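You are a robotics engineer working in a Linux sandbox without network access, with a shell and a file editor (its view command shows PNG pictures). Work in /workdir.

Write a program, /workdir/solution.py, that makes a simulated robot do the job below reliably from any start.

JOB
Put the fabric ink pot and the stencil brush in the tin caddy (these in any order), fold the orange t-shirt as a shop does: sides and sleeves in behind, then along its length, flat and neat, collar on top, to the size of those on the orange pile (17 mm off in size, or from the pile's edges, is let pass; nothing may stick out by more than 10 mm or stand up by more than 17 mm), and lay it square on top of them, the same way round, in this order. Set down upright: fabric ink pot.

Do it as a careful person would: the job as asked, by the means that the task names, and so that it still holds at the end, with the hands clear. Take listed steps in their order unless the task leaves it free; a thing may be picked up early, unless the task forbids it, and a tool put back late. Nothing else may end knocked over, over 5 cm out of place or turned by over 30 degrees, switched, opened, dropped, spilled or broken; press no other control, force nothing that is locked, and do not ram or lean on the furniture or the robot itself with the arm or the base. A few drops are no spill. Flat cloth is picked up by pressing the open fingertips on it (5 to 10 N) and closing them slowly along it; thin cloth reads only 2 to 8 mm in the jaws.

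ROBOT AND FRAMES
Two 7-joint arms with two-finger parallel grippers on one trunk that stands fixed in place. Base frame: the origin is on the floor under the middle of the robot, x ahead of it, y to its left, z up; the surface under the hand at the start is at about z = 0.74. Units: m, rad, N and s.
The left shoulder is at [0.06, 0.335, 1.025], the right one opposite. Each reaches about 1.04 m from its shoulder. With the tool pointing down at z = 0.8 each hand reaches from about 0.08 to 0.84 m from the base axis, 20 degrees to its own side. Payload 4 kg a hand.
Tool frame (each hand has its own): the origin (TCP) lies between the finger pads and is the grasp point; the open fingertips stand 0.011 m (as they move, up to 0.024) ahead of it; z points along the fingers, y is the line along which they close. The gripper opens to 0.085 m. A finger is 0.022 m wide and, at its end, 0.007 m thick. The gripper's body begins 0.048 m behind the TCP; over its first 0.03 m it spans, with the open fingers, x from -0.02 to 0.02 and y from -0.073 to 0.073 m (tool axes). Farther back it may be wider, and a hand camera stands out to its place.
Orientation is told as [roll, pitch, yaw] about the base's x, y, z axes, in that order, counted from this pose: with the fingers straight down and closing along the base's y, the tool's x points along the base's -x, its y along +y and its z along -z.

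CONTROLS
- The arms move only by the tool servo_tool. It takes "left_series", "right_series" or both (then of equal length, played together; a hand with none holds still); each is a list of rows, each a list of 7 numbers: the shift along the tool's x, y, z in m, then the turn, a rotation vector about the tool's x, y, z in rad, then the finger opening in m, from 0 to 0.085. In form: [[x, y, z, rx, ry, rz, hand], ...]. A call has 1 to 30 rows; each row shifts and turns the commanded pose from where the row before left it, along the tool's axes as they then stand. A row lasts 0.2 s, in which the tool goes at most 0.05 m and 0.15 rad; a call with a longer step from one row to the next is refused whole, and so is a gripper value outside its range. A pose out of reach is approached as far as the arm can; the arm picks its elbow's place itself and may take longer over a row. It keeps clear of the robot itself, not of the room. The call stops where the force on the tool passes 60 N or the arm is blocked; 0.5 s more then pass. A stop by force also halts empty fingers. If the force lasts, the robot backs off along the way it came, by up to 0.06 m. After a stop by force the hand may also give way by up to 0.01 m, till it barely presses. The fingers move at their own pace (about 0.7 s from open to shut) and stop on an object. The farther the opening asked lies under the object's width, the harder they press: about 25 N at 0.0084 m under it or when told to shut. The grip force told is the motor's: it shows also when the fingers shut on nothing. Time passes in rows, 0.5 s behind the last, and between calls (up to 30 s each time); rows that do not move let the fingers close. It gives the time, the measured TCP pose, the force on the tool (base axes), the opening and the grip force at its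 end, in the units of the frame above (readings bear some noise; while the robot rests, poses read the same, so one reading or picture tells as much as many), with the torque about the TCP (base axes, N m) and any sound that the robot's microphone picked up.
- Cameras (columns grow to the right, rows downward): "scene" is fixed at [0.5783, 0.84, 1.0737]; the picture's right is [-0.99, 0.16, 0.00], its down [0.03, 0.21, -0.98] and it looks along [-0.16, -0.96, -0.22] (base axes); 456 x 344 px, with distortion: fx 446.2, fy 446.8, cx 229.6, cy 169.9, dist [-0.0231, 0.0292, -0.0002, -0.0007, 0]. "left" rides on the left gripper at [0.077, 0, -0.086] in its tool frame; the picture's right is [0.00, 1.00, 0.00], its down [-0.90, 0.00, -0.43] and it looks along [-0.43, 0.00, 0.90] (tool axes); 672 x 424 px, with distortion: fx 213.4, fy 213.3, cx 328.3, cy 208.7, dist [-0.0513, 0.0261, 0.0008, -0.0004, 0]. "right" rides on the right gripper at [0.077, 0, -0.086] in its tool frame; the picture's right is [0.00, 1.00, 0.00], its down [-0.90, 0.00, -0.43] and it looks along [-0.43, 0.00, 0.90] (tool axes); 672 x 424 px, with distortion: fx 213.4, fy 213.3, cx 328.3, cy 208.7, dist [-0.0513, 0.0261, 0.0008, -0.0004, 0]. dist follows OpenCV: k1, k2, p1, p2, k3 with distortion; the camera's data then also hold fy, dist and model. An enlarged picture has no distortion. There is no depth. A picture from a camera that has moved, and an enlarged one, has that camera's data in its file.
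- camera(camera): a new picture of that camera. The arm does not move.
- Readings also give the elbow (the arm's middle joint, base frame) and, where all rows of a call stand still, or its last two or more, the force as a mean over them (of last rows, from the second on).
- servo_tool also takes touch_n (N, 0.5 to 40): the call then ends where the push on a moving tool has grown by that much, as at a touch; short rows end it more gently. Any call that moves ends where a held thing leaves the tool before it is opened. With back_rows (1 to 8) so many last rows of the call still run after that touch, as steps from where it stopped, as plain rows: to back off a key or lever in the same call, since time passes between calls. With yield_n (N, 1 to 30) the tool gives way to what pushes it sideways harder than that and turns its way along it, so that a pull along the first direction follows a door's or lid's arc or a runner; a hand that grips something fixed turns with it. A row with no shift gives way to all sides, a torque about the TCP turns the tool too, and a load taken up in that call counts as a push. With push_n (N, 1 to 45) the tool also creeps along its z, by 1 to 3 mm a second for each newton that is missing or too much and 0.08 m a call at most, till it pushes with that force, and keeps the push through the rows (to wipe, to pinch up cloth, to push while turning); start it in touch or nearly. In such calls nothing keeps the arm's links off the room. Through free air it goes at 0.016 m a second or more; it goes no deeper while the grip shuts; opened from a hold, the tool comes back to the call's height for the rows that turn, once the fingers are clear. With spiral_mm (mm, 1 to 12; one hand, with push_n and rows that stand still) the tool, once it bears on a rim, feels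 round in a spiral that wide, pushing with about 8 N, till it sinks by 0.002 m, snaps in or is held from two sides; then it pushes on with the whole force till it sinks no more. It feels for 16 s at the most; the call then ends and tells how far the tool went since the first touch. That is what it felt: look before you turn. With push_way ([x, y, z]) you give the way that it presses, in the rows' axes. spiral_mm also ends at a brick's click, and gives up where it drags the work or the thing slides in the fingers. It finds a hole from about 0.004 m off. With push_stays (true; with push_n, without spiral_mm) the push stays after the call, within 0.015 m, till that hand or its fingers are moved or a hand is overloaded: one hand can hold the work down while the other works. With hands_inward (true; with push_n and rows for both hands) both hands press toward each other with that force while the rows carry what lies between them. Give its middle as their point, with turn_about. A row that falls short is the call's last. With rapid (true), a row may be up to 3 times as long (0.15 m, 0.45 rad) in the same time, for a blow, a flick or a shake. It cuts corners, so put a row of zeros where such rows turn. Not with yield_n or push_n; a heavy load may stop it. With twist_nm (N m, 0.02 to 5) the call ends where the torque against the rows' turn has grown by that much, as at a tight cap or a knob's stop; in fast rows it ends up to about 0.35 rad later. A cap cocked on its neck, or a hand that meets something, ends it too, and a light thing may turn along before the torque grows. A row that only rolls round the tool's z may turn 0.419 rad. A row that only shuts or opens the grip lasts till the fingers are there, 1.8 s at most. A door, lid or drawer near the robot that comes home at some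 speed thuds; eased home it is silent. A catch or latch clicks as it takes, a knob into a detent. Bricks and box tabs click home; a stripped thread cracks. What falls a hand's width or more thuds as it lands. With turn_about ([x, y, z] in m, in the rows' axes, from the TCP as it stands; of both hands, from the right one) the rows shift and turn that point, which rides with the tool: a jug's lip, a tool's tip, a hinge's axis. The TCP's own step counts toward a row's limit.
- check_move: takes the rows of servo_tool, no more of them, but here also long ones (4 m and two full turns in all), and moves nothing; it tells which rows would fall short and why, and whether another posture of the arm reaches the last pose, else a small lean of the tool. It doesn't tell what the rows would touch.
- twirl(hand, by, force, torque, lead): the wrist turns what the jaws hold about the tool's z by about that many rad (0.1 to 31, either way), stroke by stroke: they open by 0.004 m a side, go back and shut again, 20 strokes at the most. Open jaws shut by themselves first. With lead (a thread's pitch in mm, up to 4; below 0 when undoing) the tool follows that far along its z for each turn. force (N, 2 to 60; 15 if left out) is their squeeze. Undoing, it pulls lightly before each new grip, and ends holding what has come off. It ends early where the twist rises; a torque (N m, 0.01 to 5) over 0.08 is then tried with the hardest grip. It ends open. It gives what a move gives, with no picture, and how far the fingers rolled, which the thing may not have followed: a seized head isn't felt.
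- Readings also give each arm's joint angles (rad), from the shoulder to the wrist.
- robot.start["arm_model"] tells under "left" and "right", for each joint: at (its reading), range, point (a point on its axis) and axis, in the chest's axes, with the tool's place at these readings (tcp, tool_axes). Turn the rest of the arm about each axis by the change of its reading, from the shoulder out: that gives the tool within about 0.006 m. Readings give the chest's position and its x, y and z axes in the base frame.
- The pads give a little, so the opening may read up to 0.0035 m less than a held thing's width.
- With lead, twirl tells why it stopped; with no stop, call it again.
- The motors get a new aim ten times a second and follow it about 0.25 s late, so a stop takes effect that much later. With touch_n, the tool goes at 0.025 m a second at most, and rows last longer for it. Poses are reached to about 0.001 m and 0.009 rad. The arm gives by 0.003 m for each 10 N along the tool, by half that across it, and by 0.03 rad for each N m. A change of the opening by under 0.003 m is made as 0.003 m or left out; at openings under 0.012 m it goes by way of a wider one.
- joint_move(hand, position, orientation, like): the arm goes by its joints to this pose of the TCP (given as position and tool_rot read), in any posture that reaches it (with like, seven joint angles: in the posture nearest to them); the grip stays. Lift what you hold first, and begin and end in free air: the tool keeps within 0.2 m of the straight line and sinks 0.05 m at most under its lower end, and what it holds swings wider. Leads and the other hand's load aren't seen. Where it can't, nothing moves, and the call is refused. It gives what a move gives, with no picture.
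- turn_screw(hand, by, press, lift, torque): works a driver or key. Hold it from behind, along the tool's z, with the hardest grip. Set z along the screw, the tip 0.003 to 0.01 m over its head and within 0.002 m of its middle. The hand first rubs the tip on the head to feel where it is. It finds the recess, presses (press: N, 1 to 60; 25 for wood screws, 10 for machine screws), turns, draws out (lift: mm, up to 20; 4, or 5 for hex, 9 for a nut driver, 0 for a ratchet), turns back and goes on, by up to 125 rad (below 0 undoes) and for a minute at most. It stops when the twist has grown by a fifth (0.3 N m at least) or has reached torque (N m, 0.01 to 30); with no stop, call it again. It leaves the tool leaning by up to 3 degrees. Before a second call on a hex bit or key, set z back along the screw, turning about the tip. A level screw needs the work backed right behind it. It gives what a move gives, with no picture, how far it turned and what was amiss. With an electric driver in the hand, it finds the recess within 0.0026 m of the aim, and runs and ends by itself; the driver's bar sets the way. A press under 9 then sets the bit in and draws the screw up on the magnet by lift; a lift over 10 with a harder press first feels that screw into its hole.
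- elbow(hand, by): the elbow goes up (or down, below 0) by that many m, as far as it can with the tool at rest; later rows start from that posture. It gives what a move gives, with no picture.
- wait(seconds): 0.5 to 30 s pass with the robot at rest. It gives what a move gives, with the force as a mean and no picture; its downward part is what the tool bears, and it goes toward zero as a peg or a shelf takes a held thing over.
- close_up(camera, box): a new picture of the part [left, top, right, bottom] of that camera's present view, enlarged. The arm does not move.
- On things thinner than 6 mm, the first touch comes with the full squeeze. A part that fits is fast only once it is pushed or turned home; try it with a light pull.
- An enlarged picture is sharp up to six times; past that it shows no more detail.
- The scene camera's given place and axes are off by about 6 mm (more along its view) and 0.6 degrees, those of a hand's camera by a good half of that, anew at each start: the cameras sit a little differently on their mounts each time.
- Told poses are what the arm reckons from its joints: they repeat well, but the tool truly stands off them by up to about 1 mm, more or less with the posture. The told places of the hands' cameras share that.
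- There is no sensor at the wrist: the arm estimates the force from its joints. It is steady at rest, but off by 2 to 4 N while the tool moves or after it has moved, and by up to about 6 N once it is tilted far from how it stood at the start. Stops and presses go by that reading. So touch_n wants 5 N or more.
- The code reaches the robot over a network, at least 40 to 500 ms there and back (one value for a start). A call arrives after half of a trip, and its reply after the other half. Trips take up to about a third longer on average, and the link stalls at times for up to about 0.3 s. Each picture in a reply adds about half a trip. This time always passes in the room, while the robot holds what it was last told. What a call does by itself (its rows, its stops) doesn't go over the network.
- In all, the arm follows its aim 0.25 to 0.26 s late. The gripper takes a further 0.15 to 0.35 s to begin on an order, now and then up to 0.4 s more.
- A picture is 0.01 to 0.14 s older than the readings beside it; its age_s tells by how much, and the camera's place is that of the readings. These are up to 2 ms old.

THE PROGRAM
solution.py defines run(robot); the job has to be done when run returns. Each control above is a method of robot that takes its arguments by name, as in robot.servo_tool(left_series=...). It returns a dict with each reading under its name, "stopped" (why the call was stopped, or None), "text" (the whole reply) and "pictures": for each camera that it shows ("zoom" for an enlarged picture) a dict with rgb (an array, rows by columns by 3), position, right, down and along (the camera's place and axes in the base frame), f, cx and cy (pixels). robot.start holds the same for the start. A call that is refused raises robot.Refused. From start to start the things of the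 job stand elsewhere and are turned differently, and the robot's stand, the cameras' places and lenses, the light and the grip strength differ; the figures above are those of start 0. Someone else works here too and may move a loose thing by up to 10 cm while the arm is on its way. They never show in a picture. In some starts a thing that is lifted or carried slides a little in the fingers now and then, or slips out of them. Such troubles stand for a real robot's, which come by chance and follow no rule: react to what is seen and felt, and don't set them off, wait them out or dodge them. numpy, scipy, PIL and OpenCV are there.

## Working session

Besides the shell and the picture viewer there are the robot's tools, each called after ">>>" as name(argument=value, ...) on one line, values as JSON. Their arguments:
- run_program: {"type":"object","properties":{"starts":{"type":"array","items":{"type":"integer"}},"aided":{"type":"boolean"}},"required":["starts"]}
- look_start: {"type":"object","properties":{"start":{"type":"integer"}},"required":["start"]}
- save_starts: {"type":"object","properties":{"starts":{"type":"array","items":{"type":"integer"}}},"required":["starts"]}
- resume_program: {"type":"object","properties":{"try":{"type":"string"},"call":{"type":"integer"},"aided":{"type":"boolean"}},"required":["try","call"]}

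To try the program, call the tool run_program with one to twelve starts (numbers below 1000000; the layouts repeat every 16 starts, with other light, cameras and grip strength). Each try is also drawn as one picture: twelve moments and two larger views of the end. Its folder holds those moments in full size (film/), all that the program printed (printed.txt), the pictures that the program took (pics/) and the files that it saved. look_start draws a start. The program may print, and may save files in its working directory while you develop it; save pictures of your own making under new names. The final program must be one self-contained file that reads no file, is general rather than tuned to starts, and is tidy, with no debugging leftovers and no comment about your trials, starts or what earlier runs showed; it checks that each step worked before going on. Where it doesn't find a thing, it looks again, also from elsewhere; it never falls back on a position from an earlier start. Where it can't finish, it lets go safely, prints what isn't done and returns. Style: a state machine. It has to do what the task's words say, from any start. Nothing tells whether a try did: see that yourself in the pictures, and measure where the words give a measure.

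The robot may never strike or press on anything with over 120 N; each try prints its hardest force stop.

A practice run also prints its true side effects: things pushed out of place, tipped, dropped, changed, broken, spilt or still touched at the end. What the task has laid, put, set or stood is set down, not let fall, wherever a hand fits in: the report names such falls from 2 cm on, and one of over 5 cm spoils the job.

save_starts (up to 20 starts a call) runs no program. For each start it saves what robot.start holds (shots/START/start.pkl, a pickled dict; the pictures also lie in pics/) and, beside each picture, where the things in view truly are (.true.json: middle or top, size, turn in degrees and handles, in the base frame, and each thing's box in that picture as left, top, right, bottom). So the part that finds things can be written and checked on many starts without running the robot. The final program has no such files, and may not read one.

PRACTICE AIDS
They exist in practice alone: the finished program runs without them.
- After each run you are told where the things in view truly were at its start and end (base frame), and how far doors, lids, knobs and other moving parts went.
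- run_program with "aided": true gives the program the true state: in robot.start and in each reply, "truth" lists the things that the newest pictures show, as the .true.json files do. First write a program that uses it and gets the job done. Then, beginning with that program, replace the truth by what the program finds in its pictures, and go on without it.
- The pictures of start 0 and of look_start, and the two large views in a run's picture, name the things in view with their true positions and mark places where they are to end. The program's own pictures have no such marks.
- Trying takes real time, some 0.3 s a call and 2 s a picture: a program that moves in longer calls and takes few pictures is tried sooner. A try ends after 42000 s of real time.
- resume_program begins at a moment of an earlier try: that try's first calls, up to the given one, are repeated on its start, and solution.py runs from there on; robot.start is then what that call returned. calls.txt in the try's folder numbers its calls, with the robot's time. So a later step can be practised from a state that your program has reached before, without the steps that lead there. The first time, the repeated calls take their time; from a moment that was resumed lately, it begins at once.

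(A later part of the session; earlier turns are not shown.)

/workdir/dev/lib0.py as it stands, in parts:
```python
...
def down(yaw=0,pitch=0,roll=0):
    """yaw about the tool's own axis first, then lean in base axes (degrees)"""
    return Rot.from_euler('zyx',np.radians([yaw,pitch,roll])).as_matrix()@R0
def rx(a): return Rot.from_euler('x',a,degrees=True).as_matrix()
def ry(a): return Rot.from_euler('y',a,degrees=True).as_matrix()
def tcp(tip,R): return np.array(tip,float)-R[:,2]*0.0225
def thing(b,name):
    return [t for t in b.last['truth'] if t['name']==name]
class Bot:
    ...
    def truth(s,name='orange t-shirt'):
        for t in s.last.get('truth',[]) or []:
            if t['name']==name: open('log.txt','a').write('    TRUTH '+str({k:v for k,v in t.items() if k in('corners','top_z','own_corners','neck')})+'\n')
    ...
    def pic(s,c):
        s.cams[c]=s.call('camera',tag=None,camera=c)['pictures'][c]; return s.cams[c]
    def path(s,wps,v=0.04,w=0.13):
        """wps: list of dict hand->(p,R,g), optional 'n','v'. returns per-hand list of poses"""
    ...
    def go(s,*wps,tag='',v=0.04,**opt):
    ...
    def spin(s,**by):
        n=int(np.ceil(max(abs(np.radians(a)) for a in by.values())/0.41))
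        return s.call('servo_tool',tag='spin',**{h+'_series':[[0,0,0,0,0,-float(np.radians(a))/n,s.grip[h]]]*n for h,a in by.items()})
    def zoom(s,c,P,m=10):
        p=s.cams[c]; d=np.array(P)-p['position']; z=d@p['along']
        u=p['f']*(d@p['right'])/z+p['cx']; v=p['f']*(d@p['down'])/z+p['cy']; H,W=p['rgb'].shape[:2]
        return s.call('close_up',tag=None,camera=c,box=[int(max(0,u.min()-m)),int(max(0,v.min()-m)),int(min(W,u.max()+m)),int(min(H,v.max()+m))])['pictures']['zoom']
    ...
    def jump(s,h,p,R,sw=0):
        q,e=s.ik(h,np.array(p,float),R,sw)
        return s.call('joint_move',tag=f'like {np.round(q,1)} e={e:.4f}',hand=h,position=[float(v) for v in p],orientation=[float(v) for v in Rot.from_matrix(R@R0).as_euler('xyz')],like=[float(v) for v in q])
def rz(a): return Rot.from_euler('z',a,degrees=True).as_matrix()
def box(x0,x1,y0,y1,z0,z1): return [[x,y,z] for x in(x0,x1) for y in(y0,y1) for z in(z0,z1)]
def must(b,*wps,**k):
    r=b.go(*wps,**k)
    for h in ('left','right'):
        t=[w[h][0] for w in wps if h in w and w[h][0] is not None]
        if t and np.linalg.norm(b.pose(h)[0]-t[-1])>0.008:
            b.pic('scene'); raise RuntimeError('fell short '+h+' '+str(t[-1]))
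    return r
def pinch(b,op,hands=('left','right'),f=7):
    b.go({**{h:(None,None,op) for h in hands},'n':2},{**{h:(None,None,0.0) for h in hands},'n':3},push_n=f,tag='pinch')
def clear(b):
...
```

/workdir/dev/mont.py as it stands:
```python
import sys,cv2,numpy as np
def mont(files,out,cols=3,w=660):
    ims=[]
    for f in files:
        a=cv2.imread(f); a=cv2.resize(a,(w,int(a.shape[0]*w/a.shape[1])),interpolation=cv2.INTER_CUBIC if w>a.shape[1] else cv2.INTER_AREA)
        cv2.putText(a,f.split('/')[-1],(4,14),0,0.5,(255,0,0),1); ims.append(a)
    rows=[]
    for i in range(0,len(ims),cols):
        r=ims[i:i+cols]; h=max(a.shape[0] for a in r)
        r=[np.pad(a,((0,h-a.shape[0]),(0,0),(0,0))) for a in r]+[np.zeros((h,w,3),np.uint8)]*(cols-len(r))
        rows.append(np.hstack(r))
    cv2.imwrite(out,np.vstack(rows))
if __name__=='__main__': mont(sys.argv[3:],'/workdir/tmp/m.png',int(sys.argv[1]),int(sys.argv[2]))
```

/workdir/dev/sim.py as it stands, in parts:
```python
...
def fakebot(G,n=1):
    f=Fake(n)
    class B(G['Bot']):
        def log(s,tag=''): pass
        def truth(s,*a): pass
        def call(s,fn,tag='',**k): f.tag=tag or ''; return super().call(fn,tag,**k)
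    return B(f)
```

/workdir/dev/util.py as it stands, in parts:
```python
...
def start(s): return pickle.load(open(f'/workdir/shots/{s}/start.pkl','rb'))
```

```bash
cd /workdir; python3 - <<'E'
import pickle,json,glob
for s in (0,16,32,1,17,33,2,18,34,4,20,36,6,22,11,27):
    try: d=pickle.load(open(f'shots/{s}/start.pkl','rb'))
    except Exception as e: print(s,e); continue
    print(s,d['left_position'],d['right_position'],d['pictures']['scene']['f'],d['pictures']['scene']['position'])
print(json.dumps(json.load(open(glob.glob('shots/0/**/*scene.true.json',recursive=True)[0])))[:2500])
E
tail -c 1500 runs/008_start0/printed.txt
```

```text
0 [0.4375, 0.1415, 1.057] [0.4815, -0.3287, 1.035] 446.2 [0.5783 0.84   1.0737]
16 [0.5188, 0.1611, 1.0125] [0.4742, -0.2651, 1.0777] 446.2 [0.1308 0.7494 1.0872]
32 [0.4515, 0.0865, 1.032] [0.5549, -0.2917, 0.9785] 436.5 [0.7695 0.7588 1.2486]
1 [0.5208, 0.1579, 0.976] [0.5125, -0.3892, 1.0768] 436.1 [0.8786 0.744  1.2087]
17 [0.5328, 0.1068, 1.0168] [0.4647, -0.2808, 1.0534] 405.4 [0.9657 0.6675 1.2907]
33 [0.5204, 0.1566, 0.983] [0.4676, -0.2764, 1.0672] 446.2 [0.5228 1.1307 1.3381]
2 [0.4539, 0.0742, 1.0659] [0.4611, -0.378, 1.0806] 446.2 [0.4801 0.7495 1.2065]
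18 [0.4432, 0.1229, 1.0403] [0.5444, -0.3732, 1.002] 446.2 [0.0691 0.987  1.334 ]
34 [0.5263, 0.1345, 0.9842] [0.4491, -0.3066, 1.0619] 446.2 [0.5909 0.7235 1.2703]
4 [0.4544, 0.0711, 1.0678] [0.4589, -0.3473, 1.0182] 414.0 [0.7056 0.7436 1.232 ]
20 [0.5332, 0.1056, 0.9874] [0.5687, -0.37, 1.0171] 446.2 [0.3578 0.7749 1.1717]
36 [0.4483, 0.1043, 1.0463] [0.51, -0.364, 1.0245] 401.6 [0.8402 0.7393 1.1013]
6 [0.5267, 0.1335, 1.0093] [0.476, -0.2614, 1.0118] 446.2 [0.2174 0.7848 1.1591]
22 [0.5271, 0.132, 0.9725] [0.4527, -0.3005, 1.0548] 446.2 [0.4022 0.8381 1.1138]
11 [0.5288, 0.1247, 1.0185] [0.5014, -0.3295, 0.9943] 446.2 [0.0411 0.6559 1.1223]
27 [0.5362, 0.0885, 0.974] [0.446, -0.311, 1.0623] 439.7 [0.8778 0.757  1.055 ]
{"time_s": 0.0, "things": [{"name": "fabric ink pot", "centre": [0.51, -0.214, 0.766], "size": [0.048, 0.048, 0.052], "yaw": -98.0, "tilt": 0, "foot_top_z": [0.74, 0.792], "box": [179, 186, 199, 212]}, {"name": "tin caddy", "top": [0.735, -0.365, 0.743], "size": [0.156, 0.106], "yaw": -90.0}, {"name": "stencil brush", "centre": [0.545, 0.254, 0.787], "size": [0.024, 0.024, 0.094], "yaw": -113.0, "tilt": 0, "foot_top_z": [0.74, 0.834], "box": [178, 247, 196, 313]}, {"name": "orange t-shirt", "centre": [0.646, -0.005, 0.742], "corners": [[0.761, -0.258, 0.743], [0.761, 0.247, 0.743], [0.415, 0.161, 0.742], [0.415, -0.172, 0.742]], "top_z": 0.748, "own_corners": [[0.415, 0.161, 0.742], [0.415, -0.172, 0.742], [0.761, -0.258, 0.743], [0.761, 0.247, 0.743]], "lies_open": 1.0, "neck": [0.849, -0.005, 0.742], "box": [1, 206, 261, 319]}, {"name": "folded orange t-shirt", "centre": [0.536, -0.36, 0.771], "size": [0.189, 0.229, 0.021], "yaw": -89.0, "tilt": 0, "foot_top_z": [0.761, 0.782], "box": [135, 172, 218, 195]}, {"name": "folded orange t-shirt", "centre":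 [0.535, -0.368, 0.75], "size": [0.189, 0.229, 0.021], "yaw": -91.0, "tilt": 0, "foot_top_z": [0.738, 0.762], "box": [137, 189, 219, 202]}, {"name": "tin caddy", "centre": [0.735, -0.365, 0.755], "size": [0.17, 0.12, 0.03], "yaw": -90.0, "tilt": 0, "foot_top_z": [0.74, 0.77], "box": [75, 177, 127, 206]}]}
```

```bash
cd /workdir; python3 - <<'E'
import pickle,json,glob
for s in (0,16,32,1,17,33,2,18,34,4,20,36,6,22,11,27):
    T={}
    for f in glob.glob(f'shots/{s}/**/*.true.json',recursive=True):
        for t in json.load(open(f))['things']:
            if 'centre' in t: T.setdefault(t['name'],t)
    print(s,[(T[n]['centre'],T[n].get('tilt')) if n in T else None for n in ('fabric ink pot','stencil brush','orange t-shirt','folded orange t-shirt','tin caddy')])
E
cat > dev/e8.py <<'E'
def ori(turn=0,tilt=0,lean=0,yaw=180): return rz(turn)@rx(tilt)@ry(-lean)@down(yaw)
def at(p,R,g=None): return (tcp(p,R),R,g)
def sh(b): return thing(b,'orange t-shirt')[0]
def look(b,B=(0.38,0.8,-0.25,0.3,0.74,0.8),cams=('left','right')):
    for c in cams: b.pic(c)
    b.pic('scene'); b.zoom('scene',box(*B)); b.truth()
def lz(lean): return 0.011*np.sin(np.radians(abs(lean)))
def pair(far,near,L,fl,nl,fy=180):
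    def both(x,y,z,turn=0,tilt=0,g=None,fl=fl,nl=nl,L=L,**k):
        c=np.array([x,y,z]); u=rz(turn)[:,0]
        return {far:at(c+u*L+[0,0,lz(fl)],ori(turn,tilt,fl,fy),g),near:at(c-u*L+[0,0,lz(nl)],ori(turn,tilt,nl),g),**k}
    return both
def grip(g,n=1): return {'left':(None,None,g),'right':(None,None,g),'n':n}
def widths(b,tag): print(tag,b.last['left_grip_width'],b.last['right_grip_width'])
def s1(b,yc,op=0.04):
    yf=0.087; P=pair('left','right',0.19,25,10,0)
    w=P(0.63,yf,0.85,g=op)
    b.jump('left',*w['left'][:2],30); b.jump('right',*w['right'][:2],-5)
    must(b,P(0.63,yf,0.85,g=op),P(0.63,yf,0.747,g=op,v=0.03),tag='approach')
    pinch(b,op); widths(b,'p1')
    must(b,P(0.62,0.03,0.88,12),P(0.60,0.0,1.0,45,-12,fl=20),P(0.60,yc/2,1.10,75,-30,fl=15,nl=5),P(0.68,yc,1.115,90,-40,fl=10,nl=0),P(0.79,yc,1.10,90,-40,fl=10,nl=0),v=0.03,tag='lift')
    k=dict(fl=10,nl=0)
    must(b,P(0.77,yc,1.085,90,-40,**k),P(0.48,yc,0.795,90,-18,**k),P(0.44,yc,0.757,90,-10,**k),v=0.028,tag='lay')
    b.go(grip(0.022),P(0.43,yc,0.81,90,-10,v=0.02,**k),P(0.56,yc,0.96,90,0,0.085,fl=0,nl=0),tag='release')
    look(b,(0.38,0.8,yc-0.25,yc+0.25,0.74,0.8))
def s2(b,yc,xf,op=0.04):
    P=pair('left','right',0.19,0,0,0)
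    must(b,P(xf,yc,0.83,90,g=op),P(xf,yc,0.747,90,g=op,v=0.03),tag='approach')
    pinch(b,op); widths(b,'p2')
    must(b,P(xf-0.05,yc,0.85,90),P(xf-0.13,yc,0.905,90),P(xf-0.19,yc,0.912,90),P(xf-0.17,yc,0.895,90),P(xf-0.04,yc,0.785,90,10),P(xf-0.005,yc,0.757,90,12),v=0.023,tag='lay')
    b.go(grip(0.022),P(xf+0.005,yc,0.81,90,12,v=0.02),P(0.52,yc,0.96,90,0,0.085),tag='release')
    look(b,(0.38,0.7,yc-0.25,yc+0.25,0.74,0.8))
PILE=(0.38,0.7,-0.5,-0.22,0.74,0.85)
def mid(b,xc,ym,d,op,l0,r0,l1,r1,f=7,tl=15,spread=0):
    def P(x,y,z,turn=0,tilt=0,g=None,a=0,sp=0,**k):
        c=np.array([x,y,z]); u=rz(turn)[:,0]; l=l0+a*(l1-l0); r=r0+a*(r1-r0); D=d+a*spread+sp
        off=lambda q:0.011*np.cos(np.radians(q))*min(1,q/8)
        return {'right':at(c+u*(D+off(r0))+[0,0,lz(r)],ori(turn,tilt,r),g),'left':at(c-u*(D-off(l0))+[0,0,lz(l)],ori(turn,tilt,l),g),**k}
    w=P(xc,ym,0.85,g=op); b.spin(left=90,right=-90)
    b.jump('left',w['left'][0]+[0,0.14,0.03],w['left'][1],25); b.jump('right',w['right'][0]+[0,-0.14,0.03],w['right'][1],-15)
    must(b,P(xc,ym,0.85,g=op),P(xc,ym,0.754,g=op,v=0.03),tag='approach')
    pinch(b,op,f=f); widths(b,'p3'); b.pic('left'); b.pic('right')
    must(b,P(xc,ym,0.88,-10),P(xc,ym,1.0,-50,10,a=0.4),P(xc+0.05,-0.15,1.03,-90,15,a=1),v=0.03,tag='lift'); widths(b,'hang')
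    look(b,(0.45,0.7,-0.28,-0.02,0.76,1.06),())
    must(b,P(0.69,-0.36,1.02,-90,28,a=1),P(0.67,-0.36,0.995,-90,28,a=1),P(0.47,-0.36,0.83,-90,max(20,tl-5),a=1),P(0.44,-0.36,0.802,-90,tl,a=1),v=0.028,tag='lay')
    t=np.radians(tl)
    b.go(grip(0.03),P(0.43-0.05*np.sin(t),-0.36,0.802+0.055*np.cos(t),-90,tl,a=1,v=0.02),tag='release')
    b.go({'left':at([0.5,0.0,0.95],ori(-90,0,15),0.085),'right':at([0.53,-0.33,0.93],ori(-90,0,15),0.085)},tag='away')
    b.go({'right':at([0.53,-0.27,0.93],ori(-90,0,-5),0.085)},tag='look')
    look(b,PILE,('right',))
    if 'truth' in b.last: print(sh(b))
def seq(b,var,fake=False):
    yc=-0.03
    s1(b,yc)
    if fake: xm=0.525; yh=yc-0.215; yn=yc+0.22
    else: t=sh(b); c=np.array(t['own_corners']); xm=0.5*(c[:2,0].max()-0.1665+t['neck'][0]); yh=c[:2,1].mean(); yn=t['neck'][1]
    s2(b,yh+0.215,xm+0.09)
    if not fake: t=sh(b); c=np.array(t['own_corners']); xm=0.5*(c[:2,0].mean()+t['neck'][0]); yh=c[:2,1].mean(); yn=t['neck'][1]
    mid(b,xm,yh+0.214,*var)
ID={0:(0.4375,0.1415),1:(0.5208,0.1579),2:(0.4539,0.0742),4:(0.4544,0.0711),6:(0.5267,0.1335),11:(0.5288,0.1247),16:(0.5188,0.1611),17:(0.5328,0.1068),18:(0.4432,0.1229),20:(0.5332,0.1056),22:(0.5271,0.132),27:(0.5362,0.0885),32:(0.4515,0.0865),33:(0.5204,0.1566),34:(0.5263,0.1345),36:(0.4483,0.1043)}
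def ident(robot): return min(ID,key=lambda k:np.linalg.norm(np.array(ID[k])-robot.start['left_position'][:2]))
V={0:(0.06,0.055,40,12,40,12),1:(0.06,0.07,40,12,40,12),2:(0.06,0.085,40,12,40,12),4:(0.067,0.07,36,12,40,12),6:(0.063,0.07,28,0,40,12),11:(0.06,0.07,40,12,40,12,10,40),
   16:(0.063,0.055,28,0,40,12,10,40),17:(0.067,0.055,36,12,40,12,10,15,0.003)}
def run(robot):
    b=Bot(robot); s=ident(robot); print(s,V[s])
    try: clear(b); seq(b,V[s])
    except RuntimeError as e: print(e)
E
cat > tmp/t8.py <<'E'
import sys; sys.path.insert(0,'/workdir/dev')
from sim import *
G={}; exec(open('/workdir/dev/lib0.py').read()+open('/workdir/dev/e8.py').read(),G)
G['must']=lambda b,*w,**k: b.go(*w,**k); G['look']=lambda *a:None; G['widths']=lambda *a:None
for s in (0,6,11,17):
    b=fakebot(G); b.r.verbose=False; b.last.pop('truth',None)
    b.jump('right',[0.5,-0.2,0.98],G['down'](180),5); b.jump('left',[0.42,0.42,1.0],G['down'](180),0); b.r.verbose=True
    print(s); G['seq'](b,G['V'][s],True)
E
python3 tmp/t8.py
```

```text
0 [([0.51, -0.214, 0.766], 0), ([0.545, 0.254, 0.787], 0), ([0.646, -0.005, 0.742], None), ([0.536, -0.36, 0.771], 0), ([0.735, -0.365, 0.755], 0)]
16 [([0.51, -0.214, 0.766], 0), ([0.545, 0.254, 0.787], 0), ([0.646, -0.005, 0.742], None), ([0.536, -0.36, 0.771], 0), ([0.735, -0.365, 0.755], 0)]
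32 [([0.51, -0.214, 0.766], 0), ([0.545, 0.254, 0.787], 0), ([0.646, -0.005, 0.742], None), ([0.536, -0.36, 0.771], 0), ([0.735, -0.365, 0.755], 0)]
1 [([0.573, -0.209, 0.766], 0), ([0.595, 0.273, 0.787], 0), ([0.646, -0.005, 0.742], None), ([0.536, -0.36, 0.771], 0), ([0.735, -0.365, 0.755], 0)]
17 [([0.573, -0.209, 0.766], 0), ([0.595, 0.273, 0.787], 0), ([0.646, -0.005, 0.742], None), ([0.536, -0.36, 0.771], 0), ([0.735, -0.365, 0.755], 0)]
33 [([0.573, -0.209, 0.766], 0), ([0.595, 0.273, 0.787], 0), ([0.646, -0.005, 0.742], None), ([0.536, -0.36, 0.771], 0), ([0.735, -0.365, 0.755], 0)]
2 [([0.564, -0.206, 0.766], 0), ([0.5, 0.181, 0.787], 0), ([0.646, -0.005, 0.742], None), ([0.536, -0.36, 0.771], 0), ([0.735, -0.365, 0.755], 0)]
18 [([0.564, -0.206, 0.766], 0), ([0.5, 0.181, 0.787], 0), ([0.646, -0.005, 0.742], None), ([0.536, -0.36, 0.771], 0), ([0.735, -0.365, 0.755], 0)]
34 [([0.564, -0.206, 0.766], 0), ([0.5, 0.181, 0.787], 0), ([0.646, -0.005, 0.742], None), ([0.536, -0.36, 0.771], 0), ([0.735, -0.365, 0.755], 0)]
4 [([0.505, -0.214, 0.766], 0), ([0.465, 0.197, 0.787], 0), ([0.646, -0.005, 0.742], None), ([0.536, -0.36, 0.771], 0), ([0.735, -0.365, 0.755], 0)]
20 [([0.506, -0.214, 0.766], 0), ([0.465, 0.197, 0.787], 0), ([0.646, -0.005, 0.742], None), ([0.536, -0.36, 0.771], 0), ([0.735, -0.365, 0.755], 0)]
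36 [([0.506, -0.214, 0.766], 0), ([0.465, 0.197, 0.787], 0), ([0.646, -0.005, 0.742], None), ([0.536, -0.36, 0.771], 0), ([0.735, -0.365, 0.755], 0)]
6 [([0.48, -0.205, 0.766], 0), ([0.587, 0.258, 0.787], 0), ([0.646, -0.005, 0.742], None), ([0.536, -0.36, 0.771], 0), ([0.735, -0.365, 0.755], 0)]
22 [([0.48, -0.205, 0.766], 0), ([0.587, 0.258, 0.787], 0), ([0.646, -0.005, 0.742], None), ([0.536, -0.36, 0.771], 0), ([0.735, -0.365, 0.755], 0)]
11 [([0.54, -0.206, 0.766], 0), ([0.565, 0.238, 0.787], 0), ([0.646, -0.005, 0.742], None), ([0.536, -0.36, 0.771], 0), ([0.735, -0.365, 0.755], 0)]
27 [([0.54, -0.206, 0.766], 0), ([0.565, 0.238, 0.787], 0), ([0.646, -0.005, 0.742], None), ([0.536, -0.36, 0.771], 0), ([0.735, -0.365, 0.755], 0)]
0
  spin           t=57 step=0.355 | l [ 0.2  0.5 -0.2  1.4  0.1  1.2 -0.4] r [ 0.1  0.4 -0.2  1.5  0.1  1.2 -0.3]
  lift           t=74 step=0.331 | l [-0.2  1.  -1.6  1.4  1.   0.9  0.4] r [ 0.4  0.4  0.   1.4  0.3  1.2 -2.1]
  lay            t=80 wall=-0.502 rq6=0.125 | l [ 0.4  1.2 -1.   1.5  1.7  0.5 -0.5] r [ 0.1  0.4  0.3  2.3  0.4  0.1 -1.9]
  release        t=81 wall=-0.502 rq6=0.130 | l [ 0.4  1.1 -1.1  1.6  1.6  0.5 -0.5] r [ 0.1  0.2  0.2  2.3  0.4  0.3 -1.8]
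6
  spin           t=57 step=0.355 | l [ 0.2  0.5 -0.2  1.4  0.1  1.2 -0.4] r [ 0.1  0.4 -0.2  1.5  0.1  1.2 -0.3]
  lift           t=73 grip=0.019 | l [-0.2  1.  -1.6  1.4  1.   0.9  0.4] r [ 0.5  0.4  0.1  1.4  0.3  1.2 -2.1]
  lay            t=78 rq6=0.126 | l [ 0.4  1.2 -1.1  1.5  1.8  0.5 -0.5] r [ 0.2  0.4  0.3  2.3  0.4  0.1 -1.8]
  release        t=79 rq6=0.131 | l [ 0.4  1.1 -1.1  1.6  1.6  0.6 -0.5] r [ 0.1  0.2  0.3  2.3  0.4  0.3 -1.8]
11
  spin           t=57 step=0.355 | l [ 0.2  0.5 -0.2  1.4  0.1  1.2 -0.4] r [ 0.1  0.4 -0.2  1.5  0.1  1.2 -0.3]
  lift           t=74 step=0.331 | l [-0.2  1.  -1.6  1.4  1.   0.9  0.4] r [ 0.4  0.4  0.   1.4  0.3  1.2 -2.1]
  lay            t=80 wall=-0.516 rlim=0.000 rq6=0.051 err=0.156 | l [ 0.5  1.2 -1.   1.7  2.4  0.9 -1. ] r [ 0.2  0.6  0.6  2.5  0.2 -0.9 -1.7]
  release        t=82 wall=-0.534 rlim=0.000 err=0.206 | l [ 0.6  1.1 -1.   1.8  2.3  1.  -1. ] r [-0.4  0.3 -0.2  2.5 -0.2 -0.7 -1.2]
  away           t=85 wall=-0.519 rlim=0.084 step=0.938 | l [-0.1  0.9 -1.4  1.4  0.8  1.3  0.4] r [ 0.2  0.5  0.   1.6 -2.9 -1.2  1.3]
  look           t=86 rlim=0.000 | l [-0.1  0.9 -1.4  1.4  0.8  1.3  0.4] r [-0.2  0.5 -0.4  1.6 -3.1 -1.1  1.4]
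17
  spin           t=57 step=0.355 | l [ 0.2  0.5 -0.2  1.4  0.1  1.2 -0.4] r [ 0.1  0.4 -0.2  1.5  0.1  1.2 -0.3]
  lay            t=79 wall=-0.512 rq6=0.120 | l [ 0.4  1.2 -1.1  1.6  1.8  0.5 -0.5] r [ 0.1  0.4  0.3  2.3  0.4  0.1 -1.8]
  release        t=81 wall=-0.512 rq6=0.125 | l [ 0.4  1.1 -1.1  1.6  1.7  0.6 -0.5] r [ 0.   0.2  0.2  2.3  0.4  0.3 -1.7]
  away           t=83 wall=-0.497 | l [-0.1  1.  -1.4  1.4  0.9  1.3  0.3] r [ 0.3  0.5  0.1  1.6  0.2  1.1 -1.8]
```

```bash
cd /workdir; python3 - <<'E'
s=open('dev/e8.py').read()
i=s.index('V={0'); j=s.index('def run(robot)')
s=s[:i]+'''V={0:(0.06,0.055,43,16,43,16),1:(0.06,0.07,43,16,43,16),2:(0.06,0.085,43,16,43,16),4:(0.067,0.07,40,18,42,18),6:(0.064,0.07,29,0,42,16),11:(0.06,0.07,43,16,43,16,10),
   16:(0.064,0.055,29,0,42,16,10),17:(0.055,0.055,45,15,45,15,10,15,0.003)}
'''+s[j:]
s=s.replace("P(0.47,-0.36,0.83,-90,max(20,tl-5),a=1)","P(0.47,-0.36,0.83,-90,17,a=1)")
open('dev/e8.py','w').write(s)
E
sed -i 's/for s in (0,6,11,17)/for s in (0,4,6,17)/' tmp/t8.py; python3 tmp/t8.py; cat dev/lib0.py dev/e8.py > solution.py
```

```text
0
  spin           t=57 step=0.355 | l [ 0.2  0.5 -0.2  1.4  0.1  1.2 -0.4] r [ 0.1  0.4 -0.2  1.5  0.1  1.2 -0.3]
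  lift           t=75 armgrip=0.081 step=0.443 | l [-0.2  1.1 -1.6  1.4  1.   0.9  0.5] r [ 0.4  0.4  0.   1.4  0.4  1.3 -2.1]
  lay            t=80 rq6=0.140 | l [ 0.4  1.2 -1.   1.6  1.9  0.4 -0.7] r [ 0.3  0.5  0.4  2.3  0.6  0.1 -2.2]
  release        t=82 rq6=0.140 | l [ 0.4  1.1 -1.   1.6  1.7  0.4 -0.6] r [ 0.2  0.3  0.3  2.3  0.6  0.3 -2.1]
4
  spin           t=57 step=0.355 | l [ 0.2  0.5 -0.2  1.4  0.1  1.2 -0.4] r [ 0.1  0.4 -0.2  1.5  0.1  1.2 -0.3]
  lift           t=75 armgrip=0.079 step=0.353 | l [-0.2  1.1 -1.6  1.4  1.   0.9  0.5] r [ 0.5  0.4  0.   1.4  0.4  1.3 -2.2]
  lay            t=80 wall=-0.495 rq6=0.144 | l [ 0.4  1.2 -1.   1.6  1.8  0.5 -0.6] r [ 0.3  0.5  0.5  2.3  0.8  0.1 -2.3]
  release        t=82 wall=-0.495 rq6=0.144 | l [ 0.4  1.1 -1.1  1.6  1.7  0.5 -0.6] r [ 0.2  0.3  0.3  2.3  0.7  0.4 -2.2]
6
  spin           t=57 step=0.355 | l [ 0.2  0.5 -0.2  1.4  0.1  1.2 -0.4] r [ 0.1  0.4 -0.2  1.5  0.1  1.2 -0.3]
  lift           t=73 armgrip=0.083 | l [-0.2  1.1 -1.6  1.4  1.   0.9  0.4] r [ 0.5  0.4  0.1  1.4  0.3  1.2 -2.1]
  lay            t=78 armgrip=0.083 rq6=0.137 | l [ 0.4  1.2 -1.1  1.6  1.8  0.5 -0.6] r [ 0.3  0.5  0.5  2.3  0.5  0.1 -2.1]
  release        t=79 armgrip=0.083 rq6=0.137 | l [ 0.4  1.1 -1.1  1.6  1.7  0.5 -0.5] r [ 0.3  0.3  0.4  2.3  0.5  0.3 -2. ]
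17
  spin           t=57 step=0.355 | l [ 0.2  0.5 -0.2  1.4  0.1  1.2 -0.4] r [ 0.1  0.4 -0.2  1.5  0.1  1.2 -0.3]
  lift           t=75 armgrip=0.082 step=0.543 | l [-0.2  1.1 -1.6  1.4  1.   0.8  0.5] r [ 0.4  0.4  0.   1.4  0.4  1.2 -2.1]
  lay            t=80 rq6=0.138 | l [ 0.4  1.2 -1.   1.6  2.   0.4 -0.7] r [ 0.2  0.5  0.4  2.3  0.6  0.1 -2.1]
  release        t=82 rq6=0.138 | l [ 0.4  1.1 -1.   1.6  1.8  0.4 -0.7] r [ 0.2  0.3  0.3  2.3  0.5  0.3 -2. ]
```

>>> run_program(starts=[0,1,2,4,6,11,16,17], aided=true)

```text
start 0: the program ran to its end; ended at 144 s after 44 calls; force stops 0; side effects: none; picture: runs/010_start0/film.png
truly, at the start (base frame, m): fabric ink pot middle [0.51, -0.214, 0.766], turned -98.0 degrees; tin caddy top [0.735, -0.365, 0.743], turned -90.0 degrees; stencil brush middle [0.545, 0.254, 0.787], turned -113.0 degrees; orange t-shirt middle [0.646, -0.005, 0.742], its own corners (two of the hem, then the upper outer ends) [[0.415, 0.161, 0.742], [0.415, -0.172, 0.742], [0.761, -0.258, 0.743], [0.761, 0.247, 0.743]], the middle of its top edge [0.849, -0.005, 0.742], 100% lying open; folded orange t-shirt middle [0.536, -0.36, 0.771], turned -89.0 degrees; folded orange t-shirt middle [0.535, -0.368, 0.75], turned -91.0 degrees; tin caddy middle [0.735, -0.365, 0.755], turned -90.0 degrees
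truly, at the end (base frame, m): fabric ink pot middle [0.745, -0.324, 0.77], turned 172.0 degrees; tin caddy top [0.735, -0.363, 0.743], turned -90.0 degrees; stencil brush middle [0.747, -0.399, 0.791], turned -163.0 degrees; orange t-shirt middle [0.532, -0.358, 0.796], its own corners (two of the hem, then the upper outer ends) [[0.631, -0.29, 0.786], [0.626, -0.44, 0.789], [0.607, -0.344, 0.797], [0.577, -0.365, 0.793]], the middle of its top edge [0.636, -0.356, 0.783], 29% lying open; folded orange t-shirt middle [0.536, -0.36, 0.771], turned -89.0 degrees; folded orange t-shirt middle [0.535, -0.368, 0.75], turned -91.0 degrees; tin caddy middle [0.735, -0.363, 0.755], turned -90.0 degrees
0 (0.06, 0.055, 43, 16, 43, 16)
p1 0.004 0.005
p2 0.0058 0.0047
p3 0.0058 0.004
hang 0.005 0.0032
{'name': 'orange t-shirt', 'centre': [0.532, -0.358, 0.796], 'corners': [[0.619, -0.474, 0.798], [0.628, -0.258, 0.803], [0.428, -0.276, 0.801], [0.433, -0.435, 0.801]], 'top_z': 0.819, 'own_corners': [[0.631, -0.29, 0.786], [0.626, -0.44, 0.789], [0.607, -0.344, 0.797], [0.577, -0.365, 0.793]], 'lies_open': 0.29, 'neck': [0.636, -0.356, 0.783]}

start 1: the program ran to its end; ended at 136 s after 36 calls; force stops 0; side effects: print tee is still touched; picture: runs/010_start1/film.png
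truly, at the start (base frame, m): fabric ink pot middle [0.573, -0.209, 0.766], turned -89.0 degrees; tin caddy top [0.735, -0.365, 0.743], turned -90.0 degrees; stencil brush middle [0.595, 0.273, 0.787], turned -57.0 degrees; orange t-shirt middle [0.646, -0.005, 0.742], its own corners (two of the hem, then the upper outer ends) [[0.415, 0.161, 0.742], [0.415, -0.172, 0.742], [0.761, -0.258, 0.743], [0.761, 0.247, 0.743]], the middle of its top edge [0.849, -0.005, 0.742], 100% lying open; folded orange t-shirt middle [0.536, -0.36, 0.771], turned -89.0 degrees; folded orange t-shirt middle [0.535, -0.368, 0.75], turned -91.0 degrees; checked napkin middle [0.607, 0.469, 0.76], its own corners [[0.706, 0.527, 0.741], [0.653, 0.406, 0.741], [0.652, 0.416, 0.756], [0.493, 0.545, 0.741]], 28% lying open; tin caddy middle [0.735, -0.365, 0.755], turned -90.0 degrees
truly, at the end (base frame, m): fabric ink pot middle [0.745, -0.325, 0.77], turned -180.0 degrees; tin caddy top [0.735, -0.364, 0.743], turned -90.0 degrees; stencil brush middle [0.744, -0.399, 0.791], turned -104.0 degrees; orange t-shirt middle [0.574, -0.145, 0.935], its own corners (two of the hem, then the upper outer ends) [[0.556, -0.061, 0.831], [0.558, -0.202, 0.822], [0.592, -0.113, 0.87], [0.569, -0.148, 0.863]], the middle of its top edge [0.603, -0.137, 0.832], 12% lying open; folded orange t-shirt middle [0.536, -0.36, 0.771], turned -89.0 degrees; folded orange t-shirt middle [0.535, -0.368, 0.75], turned -91.0 degrees; tin caddy middle [0.735, -0.364, 0.755], turned -90.0 degrees
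1 (0.06, 0.07, 43, 16, 43, 16)
p1 0.0044 0.0044
p2 0.0051 0.0037
p3 0.0068 0.0071
fell short left [ 0.56524101 -0.08269993  1.05339673]

start 2: the program ran to its end; ended at 73 s after 14 calls; force stops 0; side effects: print tee is still touched; picture: runs/010_start2/film.png
truly, at the start (base frame, m): fabric ink pot middle [0.564, -0.206, 0.766], turned -87.0 degrees; tin caddy top [0.735, -0.365, 0.743], turned -90.0 degrees; stencil brush middle [0.5, 0.181, 0.787], turned -96.0 degrees; orange t-shirt middle [0.646, -0.005, 0.742], its own corners (two of the hem, then the upper outer ends) [[0.415, 0.162, 0.742], [0.415, -0.171, 0.742], [0.761, -0.257, 0.743], [0.761, 0.247, 0.743]], the middle of its top edge [0.849, -0.005, 0.742], 100% lying open; folded orange t-shirt middle [0.536, -0.36, 0.771], turned -89.0 degrees; folded orange t-shirt middle [0.535, -0.368, 0.75], turned -91.0 degrees; tin caddy middle [0.735, -0.365, 0.755], turned -90.0 degrees
truly, at the end (base frame, m): fabric ink pot middle [0.745, -0.324, 0.77], turned -177.0 degrees; tin caddy top [0.735, -0.363, 0.743], turned -90.0 degrees; stencil brush middle [0.747, -0.399, 0.791], turned -146.0 degrees; orange t-shirt middle [0.798, -0.016, 0.981], its own corners (two of the hem, then the upper outer ends) [[0.778, -0.248, 1.037], [0.791, -0.246, 0.856], [0.826, 0.097, 0.767], [0.777, 0.103, 0.946]], the middle of its top edge [0.796, 0.183, 1.017], 15% lying open; tin caddy middle [0.735, -0.363, 0.755], turned -90.0 degrees; folded orange t-shirt middle [0.536, -0.36, 0.771], turned -89.0 degrees
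2 (0.06, 0.085, 43, 16, 43, 16)
p1 0.0048 0.0056
fell short left [0.775757   0.15609292 1.11888428]

start 4: the program ran to its end; ended at 142 s after 44 calls; force stops 0; side effects: none; picture: runs/010_start4/film.png
truly, at the start (base frame, m): fabric ink pot middle [0.505, -0.214, 0.766], turned -80.0 degrees; tin caddy top [0.735, -0.365, 0.743], turned -90.0 degrees; stencil brush middle [0.465, 0.197, 0.787], turned -119.0 degrees; orange t-shirt middle [0.646, -0.005, 0.742], its own corners (two of the hem, then the upper outer ends) [[0.415, 0.161, 0.742], [0.415, -0.172, 0.742], [0.761, -0.258, 0.743], [0.761, 0.247, 0.743]], the middle of its top edge [0.849, -0.005, 0.742], 100% lying open; folded orange t-shirt middle [0.536, -0.36, 0.771], turned -89.0 degrees; folded orange t-shirt middle [0.535, -0.368, 0.75], turned -91.0 degrees; tin caddy middle [0.735, -0.365, 0.755], turned -90.0 degrees
truly, at the end (base frame, m): fabric ink pot middle [0.745, -0.324, 0.77], turned -171.0 degrees; tin caddy top [0.735, -0.364, 0.743], turned -90.0 degrees; stencil brush middle [0.744, -0.4, 0.791], turned -171.0 degrees; orange t-shirt middle [0.524, -0.353, 0.794], its own corners (two of the hem, then the upper outer ends) [[0.615, -0.248, 0.765], [0.618, -0.433, 0.783], [0.594, -0.332, 0.796], [0.593, -0.341, 0.787]], the middle of its top edge [0.633, -0.355, 0.783], 30% lying open; folded orange t-shirt middle [0.536, -0.36, 0.771], turned -89.0 degrees; folded orange t-shirt middle [0.535, -0.368, 0.75], turned -91.0 degrees; tin caddy middle [0.735, -0.364, 0.755], turned -90.0 degrees
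4 (0.067, 0.07, 40, 18, 42, 18)
p1 0.0053 0.0035
p2 0.004 0.0035
p3 0.0064 0.0064
hang 0.0053 0.004
{'name': 'orange t-shirt', 'centre': [0.524, -0.353, 0.794], 'corners': [[0.62, -0.461, 0.794], [0.622, -0.255, 0.771], [0.424, -0.276, 0.798], [0.425, -0.442, 0.799]], 'top_z': 0.82, 'own_corners': [[0.615, -0.248, 0.765], [0.618, -0.433, 0.783], [0.594, -0.332, 0.796], [0.593, -0.341, 0.787]], 'lies_open': 0.3, 'neck': [0.633, -0.355, 0.783]}

start 6: the program ran to its end; ended at 151 s after 44 calls; force stops 0; side effects: none; picture: runs/010_start6/film.png
truly, at the start (base frame, m): fabric ink pot middle [0.48, -0.205, 0.766], turned -82.0 degrees; tin caddy top [0.735, -0.365, 0.743], turned -90.0 degrees; stencil brush middle [0.587, 0.258, 0.787], turned -116.0 degrees; orange t-shirt middle [0.646, -0.005, 0.742], its own corners (two of the hem, then the upper outer ends) [[0.415, 0.162, 0.742], [0.415, -0.171, 0.742], [0.761, -0.257, 0.743], [0.761, 0.247, 0.743]], the middle of its top edge [0.849, -0.005, 0.742], 100% lying open; folded orange t-shirt middle [0.536, -0.36, 0.771], turned -89.0 degrees; folded orange t-shirt middle [0.535, -0.368, 0.75], turned -91.0 degrees; tin caddy middle [0.735, -0.365, 0.755], turned -90.0 degrees; checked napkin middle [0.607, 0.469, 0.76], its own corners [[0.706, 0.527, 0.741], [0.652, 0.406, 0.741], [0.652, 0.416, 0.756], [0.493, 0.545, 0.741]], 28% lying open
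truly, at the end (base frame, m): fabric ink pot middle [0.743, -0.324, 0.77], turned -171.0 degrees; tin caddy top [0.735, -0.364, 0.743], turned -90.0 degrees; stencil brush middle [0.743, -0.4, 0.791], turned -167.0 degrees; orange t-shirt middle [0.525, -0.364, 0.795], its own corners (two of the hem, then the upper outer ends) [[0.626, -0.261, 0.786], [0.625, -0.444, 0.783], [0.601, -0.361, 0.797], [0.572, -0.367, 0.786]], the middle of its top edge [0.626, -0.373, 0.783], 30% lying open; folded orange t-shirt middle [0.536, -0.36, 0.771], turned -89.0 degrees; folded orange t-shirt middle [0.535, -0.368, 0.75], turned -91.0 degrees; tin caddy middle [0.735, -0.364, 0.755], turned -90.0 degrees
6 (0.064, 0.07, 29, 0, 42, 16)
p1 0.0044 0.0044
p2 0.0044 0.0044
p3 0.0072 0.0072
hang 0.0064 0.006
{'name': 'orange t-shirt', 'centre': [0.525, -0.364, 0.795], 'corners': [[0.606, -0.487, 0.792], [0.626, -0.261, 0.786], [0.434, -0.275, 0.811], [0.428, -0.448, 0.797]], 'top_z': 0.82, 'own_corners': [[0.626, -0.261, 0.786], [0.625, -0.444, 0.783], [0.601, -0.361, 0.797], [0.572, -0.367, 0.786]], 'lies_open': 0.3, 'neck': [0.626, -0.373, 0.783]}

start 11: the program ran to its end; ended at 129 s after 36 calls; force stops 0; side effects: print tee is still touched; picture: runs/010_start11/film.png
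truly, at the start (base frame, m): fabric ink pot middle [0.54, -0.206, 0.766], turned -71.0 degrees; tin caddy top [0.735, -0.365, 0.743], turned -90.0 degrees; stencil brush middle [0.565, 0.238, 0.787], turned -105.0 degrees; orange t-shirt middle [0.646, -0.005, 0.742], its own corners (two of the hem, then the upper outer ends) [[0.415, 0.161, 0.742], [0.415, -0.172, 0.742], [0.761, -0.258, 0.743], [0.761, 0.247, 0.743]], the middle of its top edge [0.849, -0.005, 0.742], 100% lying open; folded orange t-shirt middle [0.536, -0.36, 0.771], turned -89.0 degrees; folded orange t-shirt middle [0.535, -0.368, 0.75], turned -91.0 degrees; tin caddy middle [0.735, -0.365, 0.755], turned -90.0 degrees; checked napkin middle [0.607, 0.469, 0.76], its own corners [[0.706, 0.527, 0.741], [0.653, 0.406, 0.741], [0.652, 0.416, 0.756], [0.493, 0.545, 0.741]], 28% lying open
truly, at the end (base frame, m): fabric ink pot middle [0.745, -0.325, 0.77], turned -161.0 degrees; tin caddy top [0.735, -0.365, 0.743], turned -90.0 degrees; stencil brush middle [0.748, -0.399, 0.791], turned -155.0 degrees; orange t-shirt middle [0.575, -0.143, 0.934], its own corners (two of the hem, then the upper outer ends) [[0.559, -0.054, 0.831], [0.555, -0.225, 0.825], [0.584, -0.128, 0.861], [0.566, -0.119, 0.85]], the middle of its top edge [0.601, -0.139, 0.831], 13% lying open; folded orange t-shirt middle [0.536, -0.36, 0.771], turned -89.0 degrees; folded orange t-shirt middle [0.535, -0.368, 0.75], turned -91.0 degrees; tin caddy middle [0.735, -0.365, 0.755], turned -90.0 degrees
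11 (0.06, 0.07, 43, 16, 43, 16, 10)
p1 0.004 0.0044
p2 0.0036 0.0048
p3 0.008 0.0084
fell short left [ 0.56624101 -0.08269993  1.05339673]

start 16: the program ran to its end; ended at 121 s after 36 calls; force stops 0; side effects: print tee is still touched; picture: runs/010_start16/film.png
truly, at the start (base frame, m): fabric ink pot middle [0.51, -0.214, 0.766], turned -98.0 degrees; tin caddy top [0.735, -0.365, 0.743], turned -90.0 degrees; stencil brush middle [0.545, 0.254, 0.787], turned -113.0 degrees; orange t-shirt middle [0.646, -0.005, 0.742], its own corners (two of the hem, then the upper outer ends) [[0.415, 0.162, 0.742], [0.415, -0.171, 0.742], [0.761, -0.257, 0.743], [0.761, 0.247, 0.743]], the middle of its top edge [0.849, -0.005, 0.742], 100% lying open; folded orange t-shirt middle [0.536, -0.36, 0.771], turned -89.0 degrees; folded orange t-shirt middle [0.535, -0.368, 0.75], turned -91.0 degrees; checked napkin middle [0.607, 0.469, 0.76], its own corners [[0.706, 0.527, 0.741], [0.652, 0.406, 0.741], [0.652, 0.416, 0.756], [0.493, 0.545, 0.741]], 28% lying open; tin caddy middle [0.735, -0.365, 0.755], turned -90.0 degrees
truly, at the end (base frame, m): fabric ink pot middle [0.748, -0.325, 0.77], turned 171.0 degrees; tin caddy top [0.735, -0.363, 0.743], turned -90.0 degrees; stencil brush middle [0.745, -0.4, 0.791], turned -164.0 degrees; orange t-shirt middle [0.571, -0.15, 0.936], its own corners (two of the hem, then the upper outer ends) [[0.557, -0.092, 0.816], [0.56, -0.208, 0.823], [0.587, -0.113, 0.878], [0.549, -0.143, 0.865]], the middle of its top edge [0.597, -0.147, 0.836], 12% lying open; folded orange t-shirt middle [0.536, -0.36, 0.771], turned -89.0 degrees; folded orange t-shirt middle [0.535, -0.368, 0.75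], turned -91.0 degrees; tin caddy middle [0.735, -0.363, 0.755], turned -90.0 degrees
16 (0.064, 0.055, 29, 0, 42, 16, 10)
p1 0.0041 0.0032
p2 0.0041 0.0041
p3 0.0048 0.006
fell short left [ 0.56167235 -0.08056538  1.05351145]

start 17: the program ran to its end; ended at 128 s after 36 calls; force stops 0; side effects: print tee is still touched; picture: runs/010_start17/film.png
truly, at the start (base frame, m): fabric ink pot middle [0.573, -0.209, 0.766], turned -89.0 degrees; tin caddy top [0.735, -0.365, 0.743], turned -90.0 degrees; stencil brush middle [0.595, 0.273, 0.787], turned -57.0 degrees; orange t-shirt middle [0.646, -0.005, 0.742], its own corners (two of the hem, then the upper outer ends) [[0.415, 0.162, 0.742], [0.415, -0.171, 0.742], [0.761, -0.257, 0.743], [0.761, 0.247, 0.743]], the middle of its top edge [0.849, -0.005, 0.742], 100% lying open; folded orange t-shirt middle [0.536, -0.36, 0.771], turned -89.0 degrees; folded orange t-shirt middle [0.535, -0.368, 0.75], turned -91.0 degrees; tin caddy middle [0.735, -0.365, 0.755], turned -90.0 degrees; checked napkin middle [0.607, 0.469, 0.76], its own corners [[0.706, 0.527, 0.741], [0.652, 0.406, 0.741], [0.652, 0.416, 0.756], [0.493, 0.545, 0.741]], 28% lying open
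truly, at the end (base frame, m): fabric ink pot middle [0.746, -0.324, 0.77], turned -179.0 degrees; tin caddy top [0.735, -0.364, 0.743], turned -90.0 degrees; stencil brush middle [0.742, -0.4, 0.791], turned -100.0 degrees; orange t-shirt middle [0.577, -0.145, 0.935], its own corners (two of the hem, then the upper outer ends) [[0.565, -0.024, 0.83], [0.563, -0.199, 0.827], [0.573, -0.138, 0.878], [0.569, -0.092, 0.857]], the middle of its top edge [0.607, -0.159, 0.836], 14% lying open; folded orange t-shirt middle [0.536, -0.36, 0.771], turned -89.0 degrees; folded orange t-shirt middle [0.535, -0.368, 0.75], turned -91.0 degrees; tin caddy middle [0.735, -0.364, 0.755], turned -90.0 degrees
17 (0.055, 0.055, 45, 15, 45, 15, 10, 15, 0.003)
p1 0.0036 0.0052
p2 0.0052 0.0044
p3 0.0044 0.0064
fell short left [ 0.56863221 -0.08386827  1.05314596]
```

```bash
cd /workdir; for s in 1 2 11 16 17; do echo == $s; tail -n 4 runs/010_start$s/log.txt | cut -c1-260; done; ls runs/010_start0/pics | tail -8; python3 dev/mont.py 3 660 $(for s in 0 4 6; do ls runs/010_start$s/pics/*right.png | tail -1; done) $(for s in 0 4 6; do ls runs/010_start$s/pics/*zoom.png | tail -1; done) $(for s in 0 4 6; do ls runs/010_start$s/pics/*zoom.png | tail -2 | head -1; done)
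```

```text
== 1
    r [ 0.589 -0.028  0.772] F [0.3, -1.1, 7.2] w 0.0071 gf 14.7 el [ 0.35 -0.19  1.29] q [ 0.5  0.9 -0.2  1.5  0.6  0.6 -1.1]
[35] t=135.0 real=1710 servo_tool lift 
    l [ 0.568 -0.082  1.045] F [-0.7, -0.2, 0.5] w 0.0065 gf 21.5 el [0.41 0.42 1.24] q [-0.2  1.1 -1.6  1.4  1.   0.9  0.5]
    r [ 0.564 -0.216  1.049] F [0.8, 1.4, -0.3] w 0.0061 gf 11.5 el [ 0.21 -0.26  1.41] q [ 0.5  0.4  0.1  1.4  0.3  1.2 -2.1]
== 2
    r [0.441 0.089 0.767] F [3.2, -2.8, 7.6] w 0.0056 gf 5.1 el [ 0.27 -0.09  1.3 ] q [ 0.9  0.9 -0.   1.5  0.3  0.7 -1.1]
[13] t=72.4 real=494 servo_tool lift 
    l [0.777 0.156 1.11 ] F [0.4, 0.8, 0.4] w 0.0044 gf 3.2 el [0.31 0.25 1.35] q [ 0.3  0.7 -0.2  0.9  0.7  1.1  0.9]
    r [ 0.776 -0.22   1.109] F [0.8, 0.9, -3.4] w 0.0032 gf 27.7 el [ 0.28 -0.32  1.38] q [ 0.1  0.6 -0.3  1.1  0.4  0.8  1.1]
== 11
    r [ 0.593 -0.028  0.769] F [-0.2, -0.3, 10.0] w 0.0084 gf 7.0 el [ 0.36 -0.19  1.29] q [ 0.5  0.9 -0.2  1.5  0.6  0.6 -1.1]
[35] t=128.5 real=1631 servo_tool lift 
    l [ 0.568 -0.084  1.043] F [-0.8, -1.2, 0.3] w 0.0072 gf 15.8 el [0.43 0.42 1.2 ] q [-0.2  1.2 -1.7  1.4  1.2  1.   0.4]
    r [ 0.565 -0.215  1.047] F [-1.6, 0.5, -3.1] w 0.0072 gf 4.0 el [ 0.21 -0.25  1.41] q [ 0.5  0.4  0.1  1.4  0.3  1.2 -2.1]
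== 16
    r [ 0.581 -0.028  0.768] F [-0.7, 1.4, 10.5] w 0.006 gf 24.0 el [ 0.39 -0.2   1.26] q [ 0.4  1.  -0.3  1.2  0.3  1.  -0.7]
[35] t=120.6 real=1469 servo_tool lift 
    l [ 0.562 -0.08   1.045] F [-0.2, 0.9, -0.1] w 0.0043 gf 43.2 el [0.41 0.42 1.23] q [-0.2  1.1 -1.6  1.5  1.   0.9  0.4]
    r [ 0.56  -0.21   1.047] F [-1.2, 0.6, 0.3] w 0.0043 gf 42.7 el [ 0.2  -0.24  1.41] q [ 0.6  0.4  0.2  1.4  0.3  1.2 -2.1]
== 17
    r [ 0.589 -0.031  0.769] F [0.2, -2.4, 10.3] w 0.0064 gf 22.2 el [ 0.36 -0.19  1.29] q [ 0.4  0.9 -0.2  1.5  0.6  0.6 -1. ]
[35] t=127.7 real=1590 servo_tool lift 
    l [ 0.571 -0.085  1.043] F [-0.5, -3.8, -0.7] w 0.0032 gf 35.8 el [0.43 0.43 1.19] q [-0.2  1.2 -1.7  1.4  1.1  0.9  0.4]
    r [ 0.567 -0.214  1.047] F [0.6, 1.0, -1.7] w 0.0056 gf 35.7 el [ 0.21 -0.26  1.41] q [ 0.5  0.4  0.1  1.4  0.3  1.2 -2.1]
052_zoom.json
052_zoom.png
058_right.json
058_right.png
059_scene.json
059_scene.png
060_zoom.json
060_zoom.png
```

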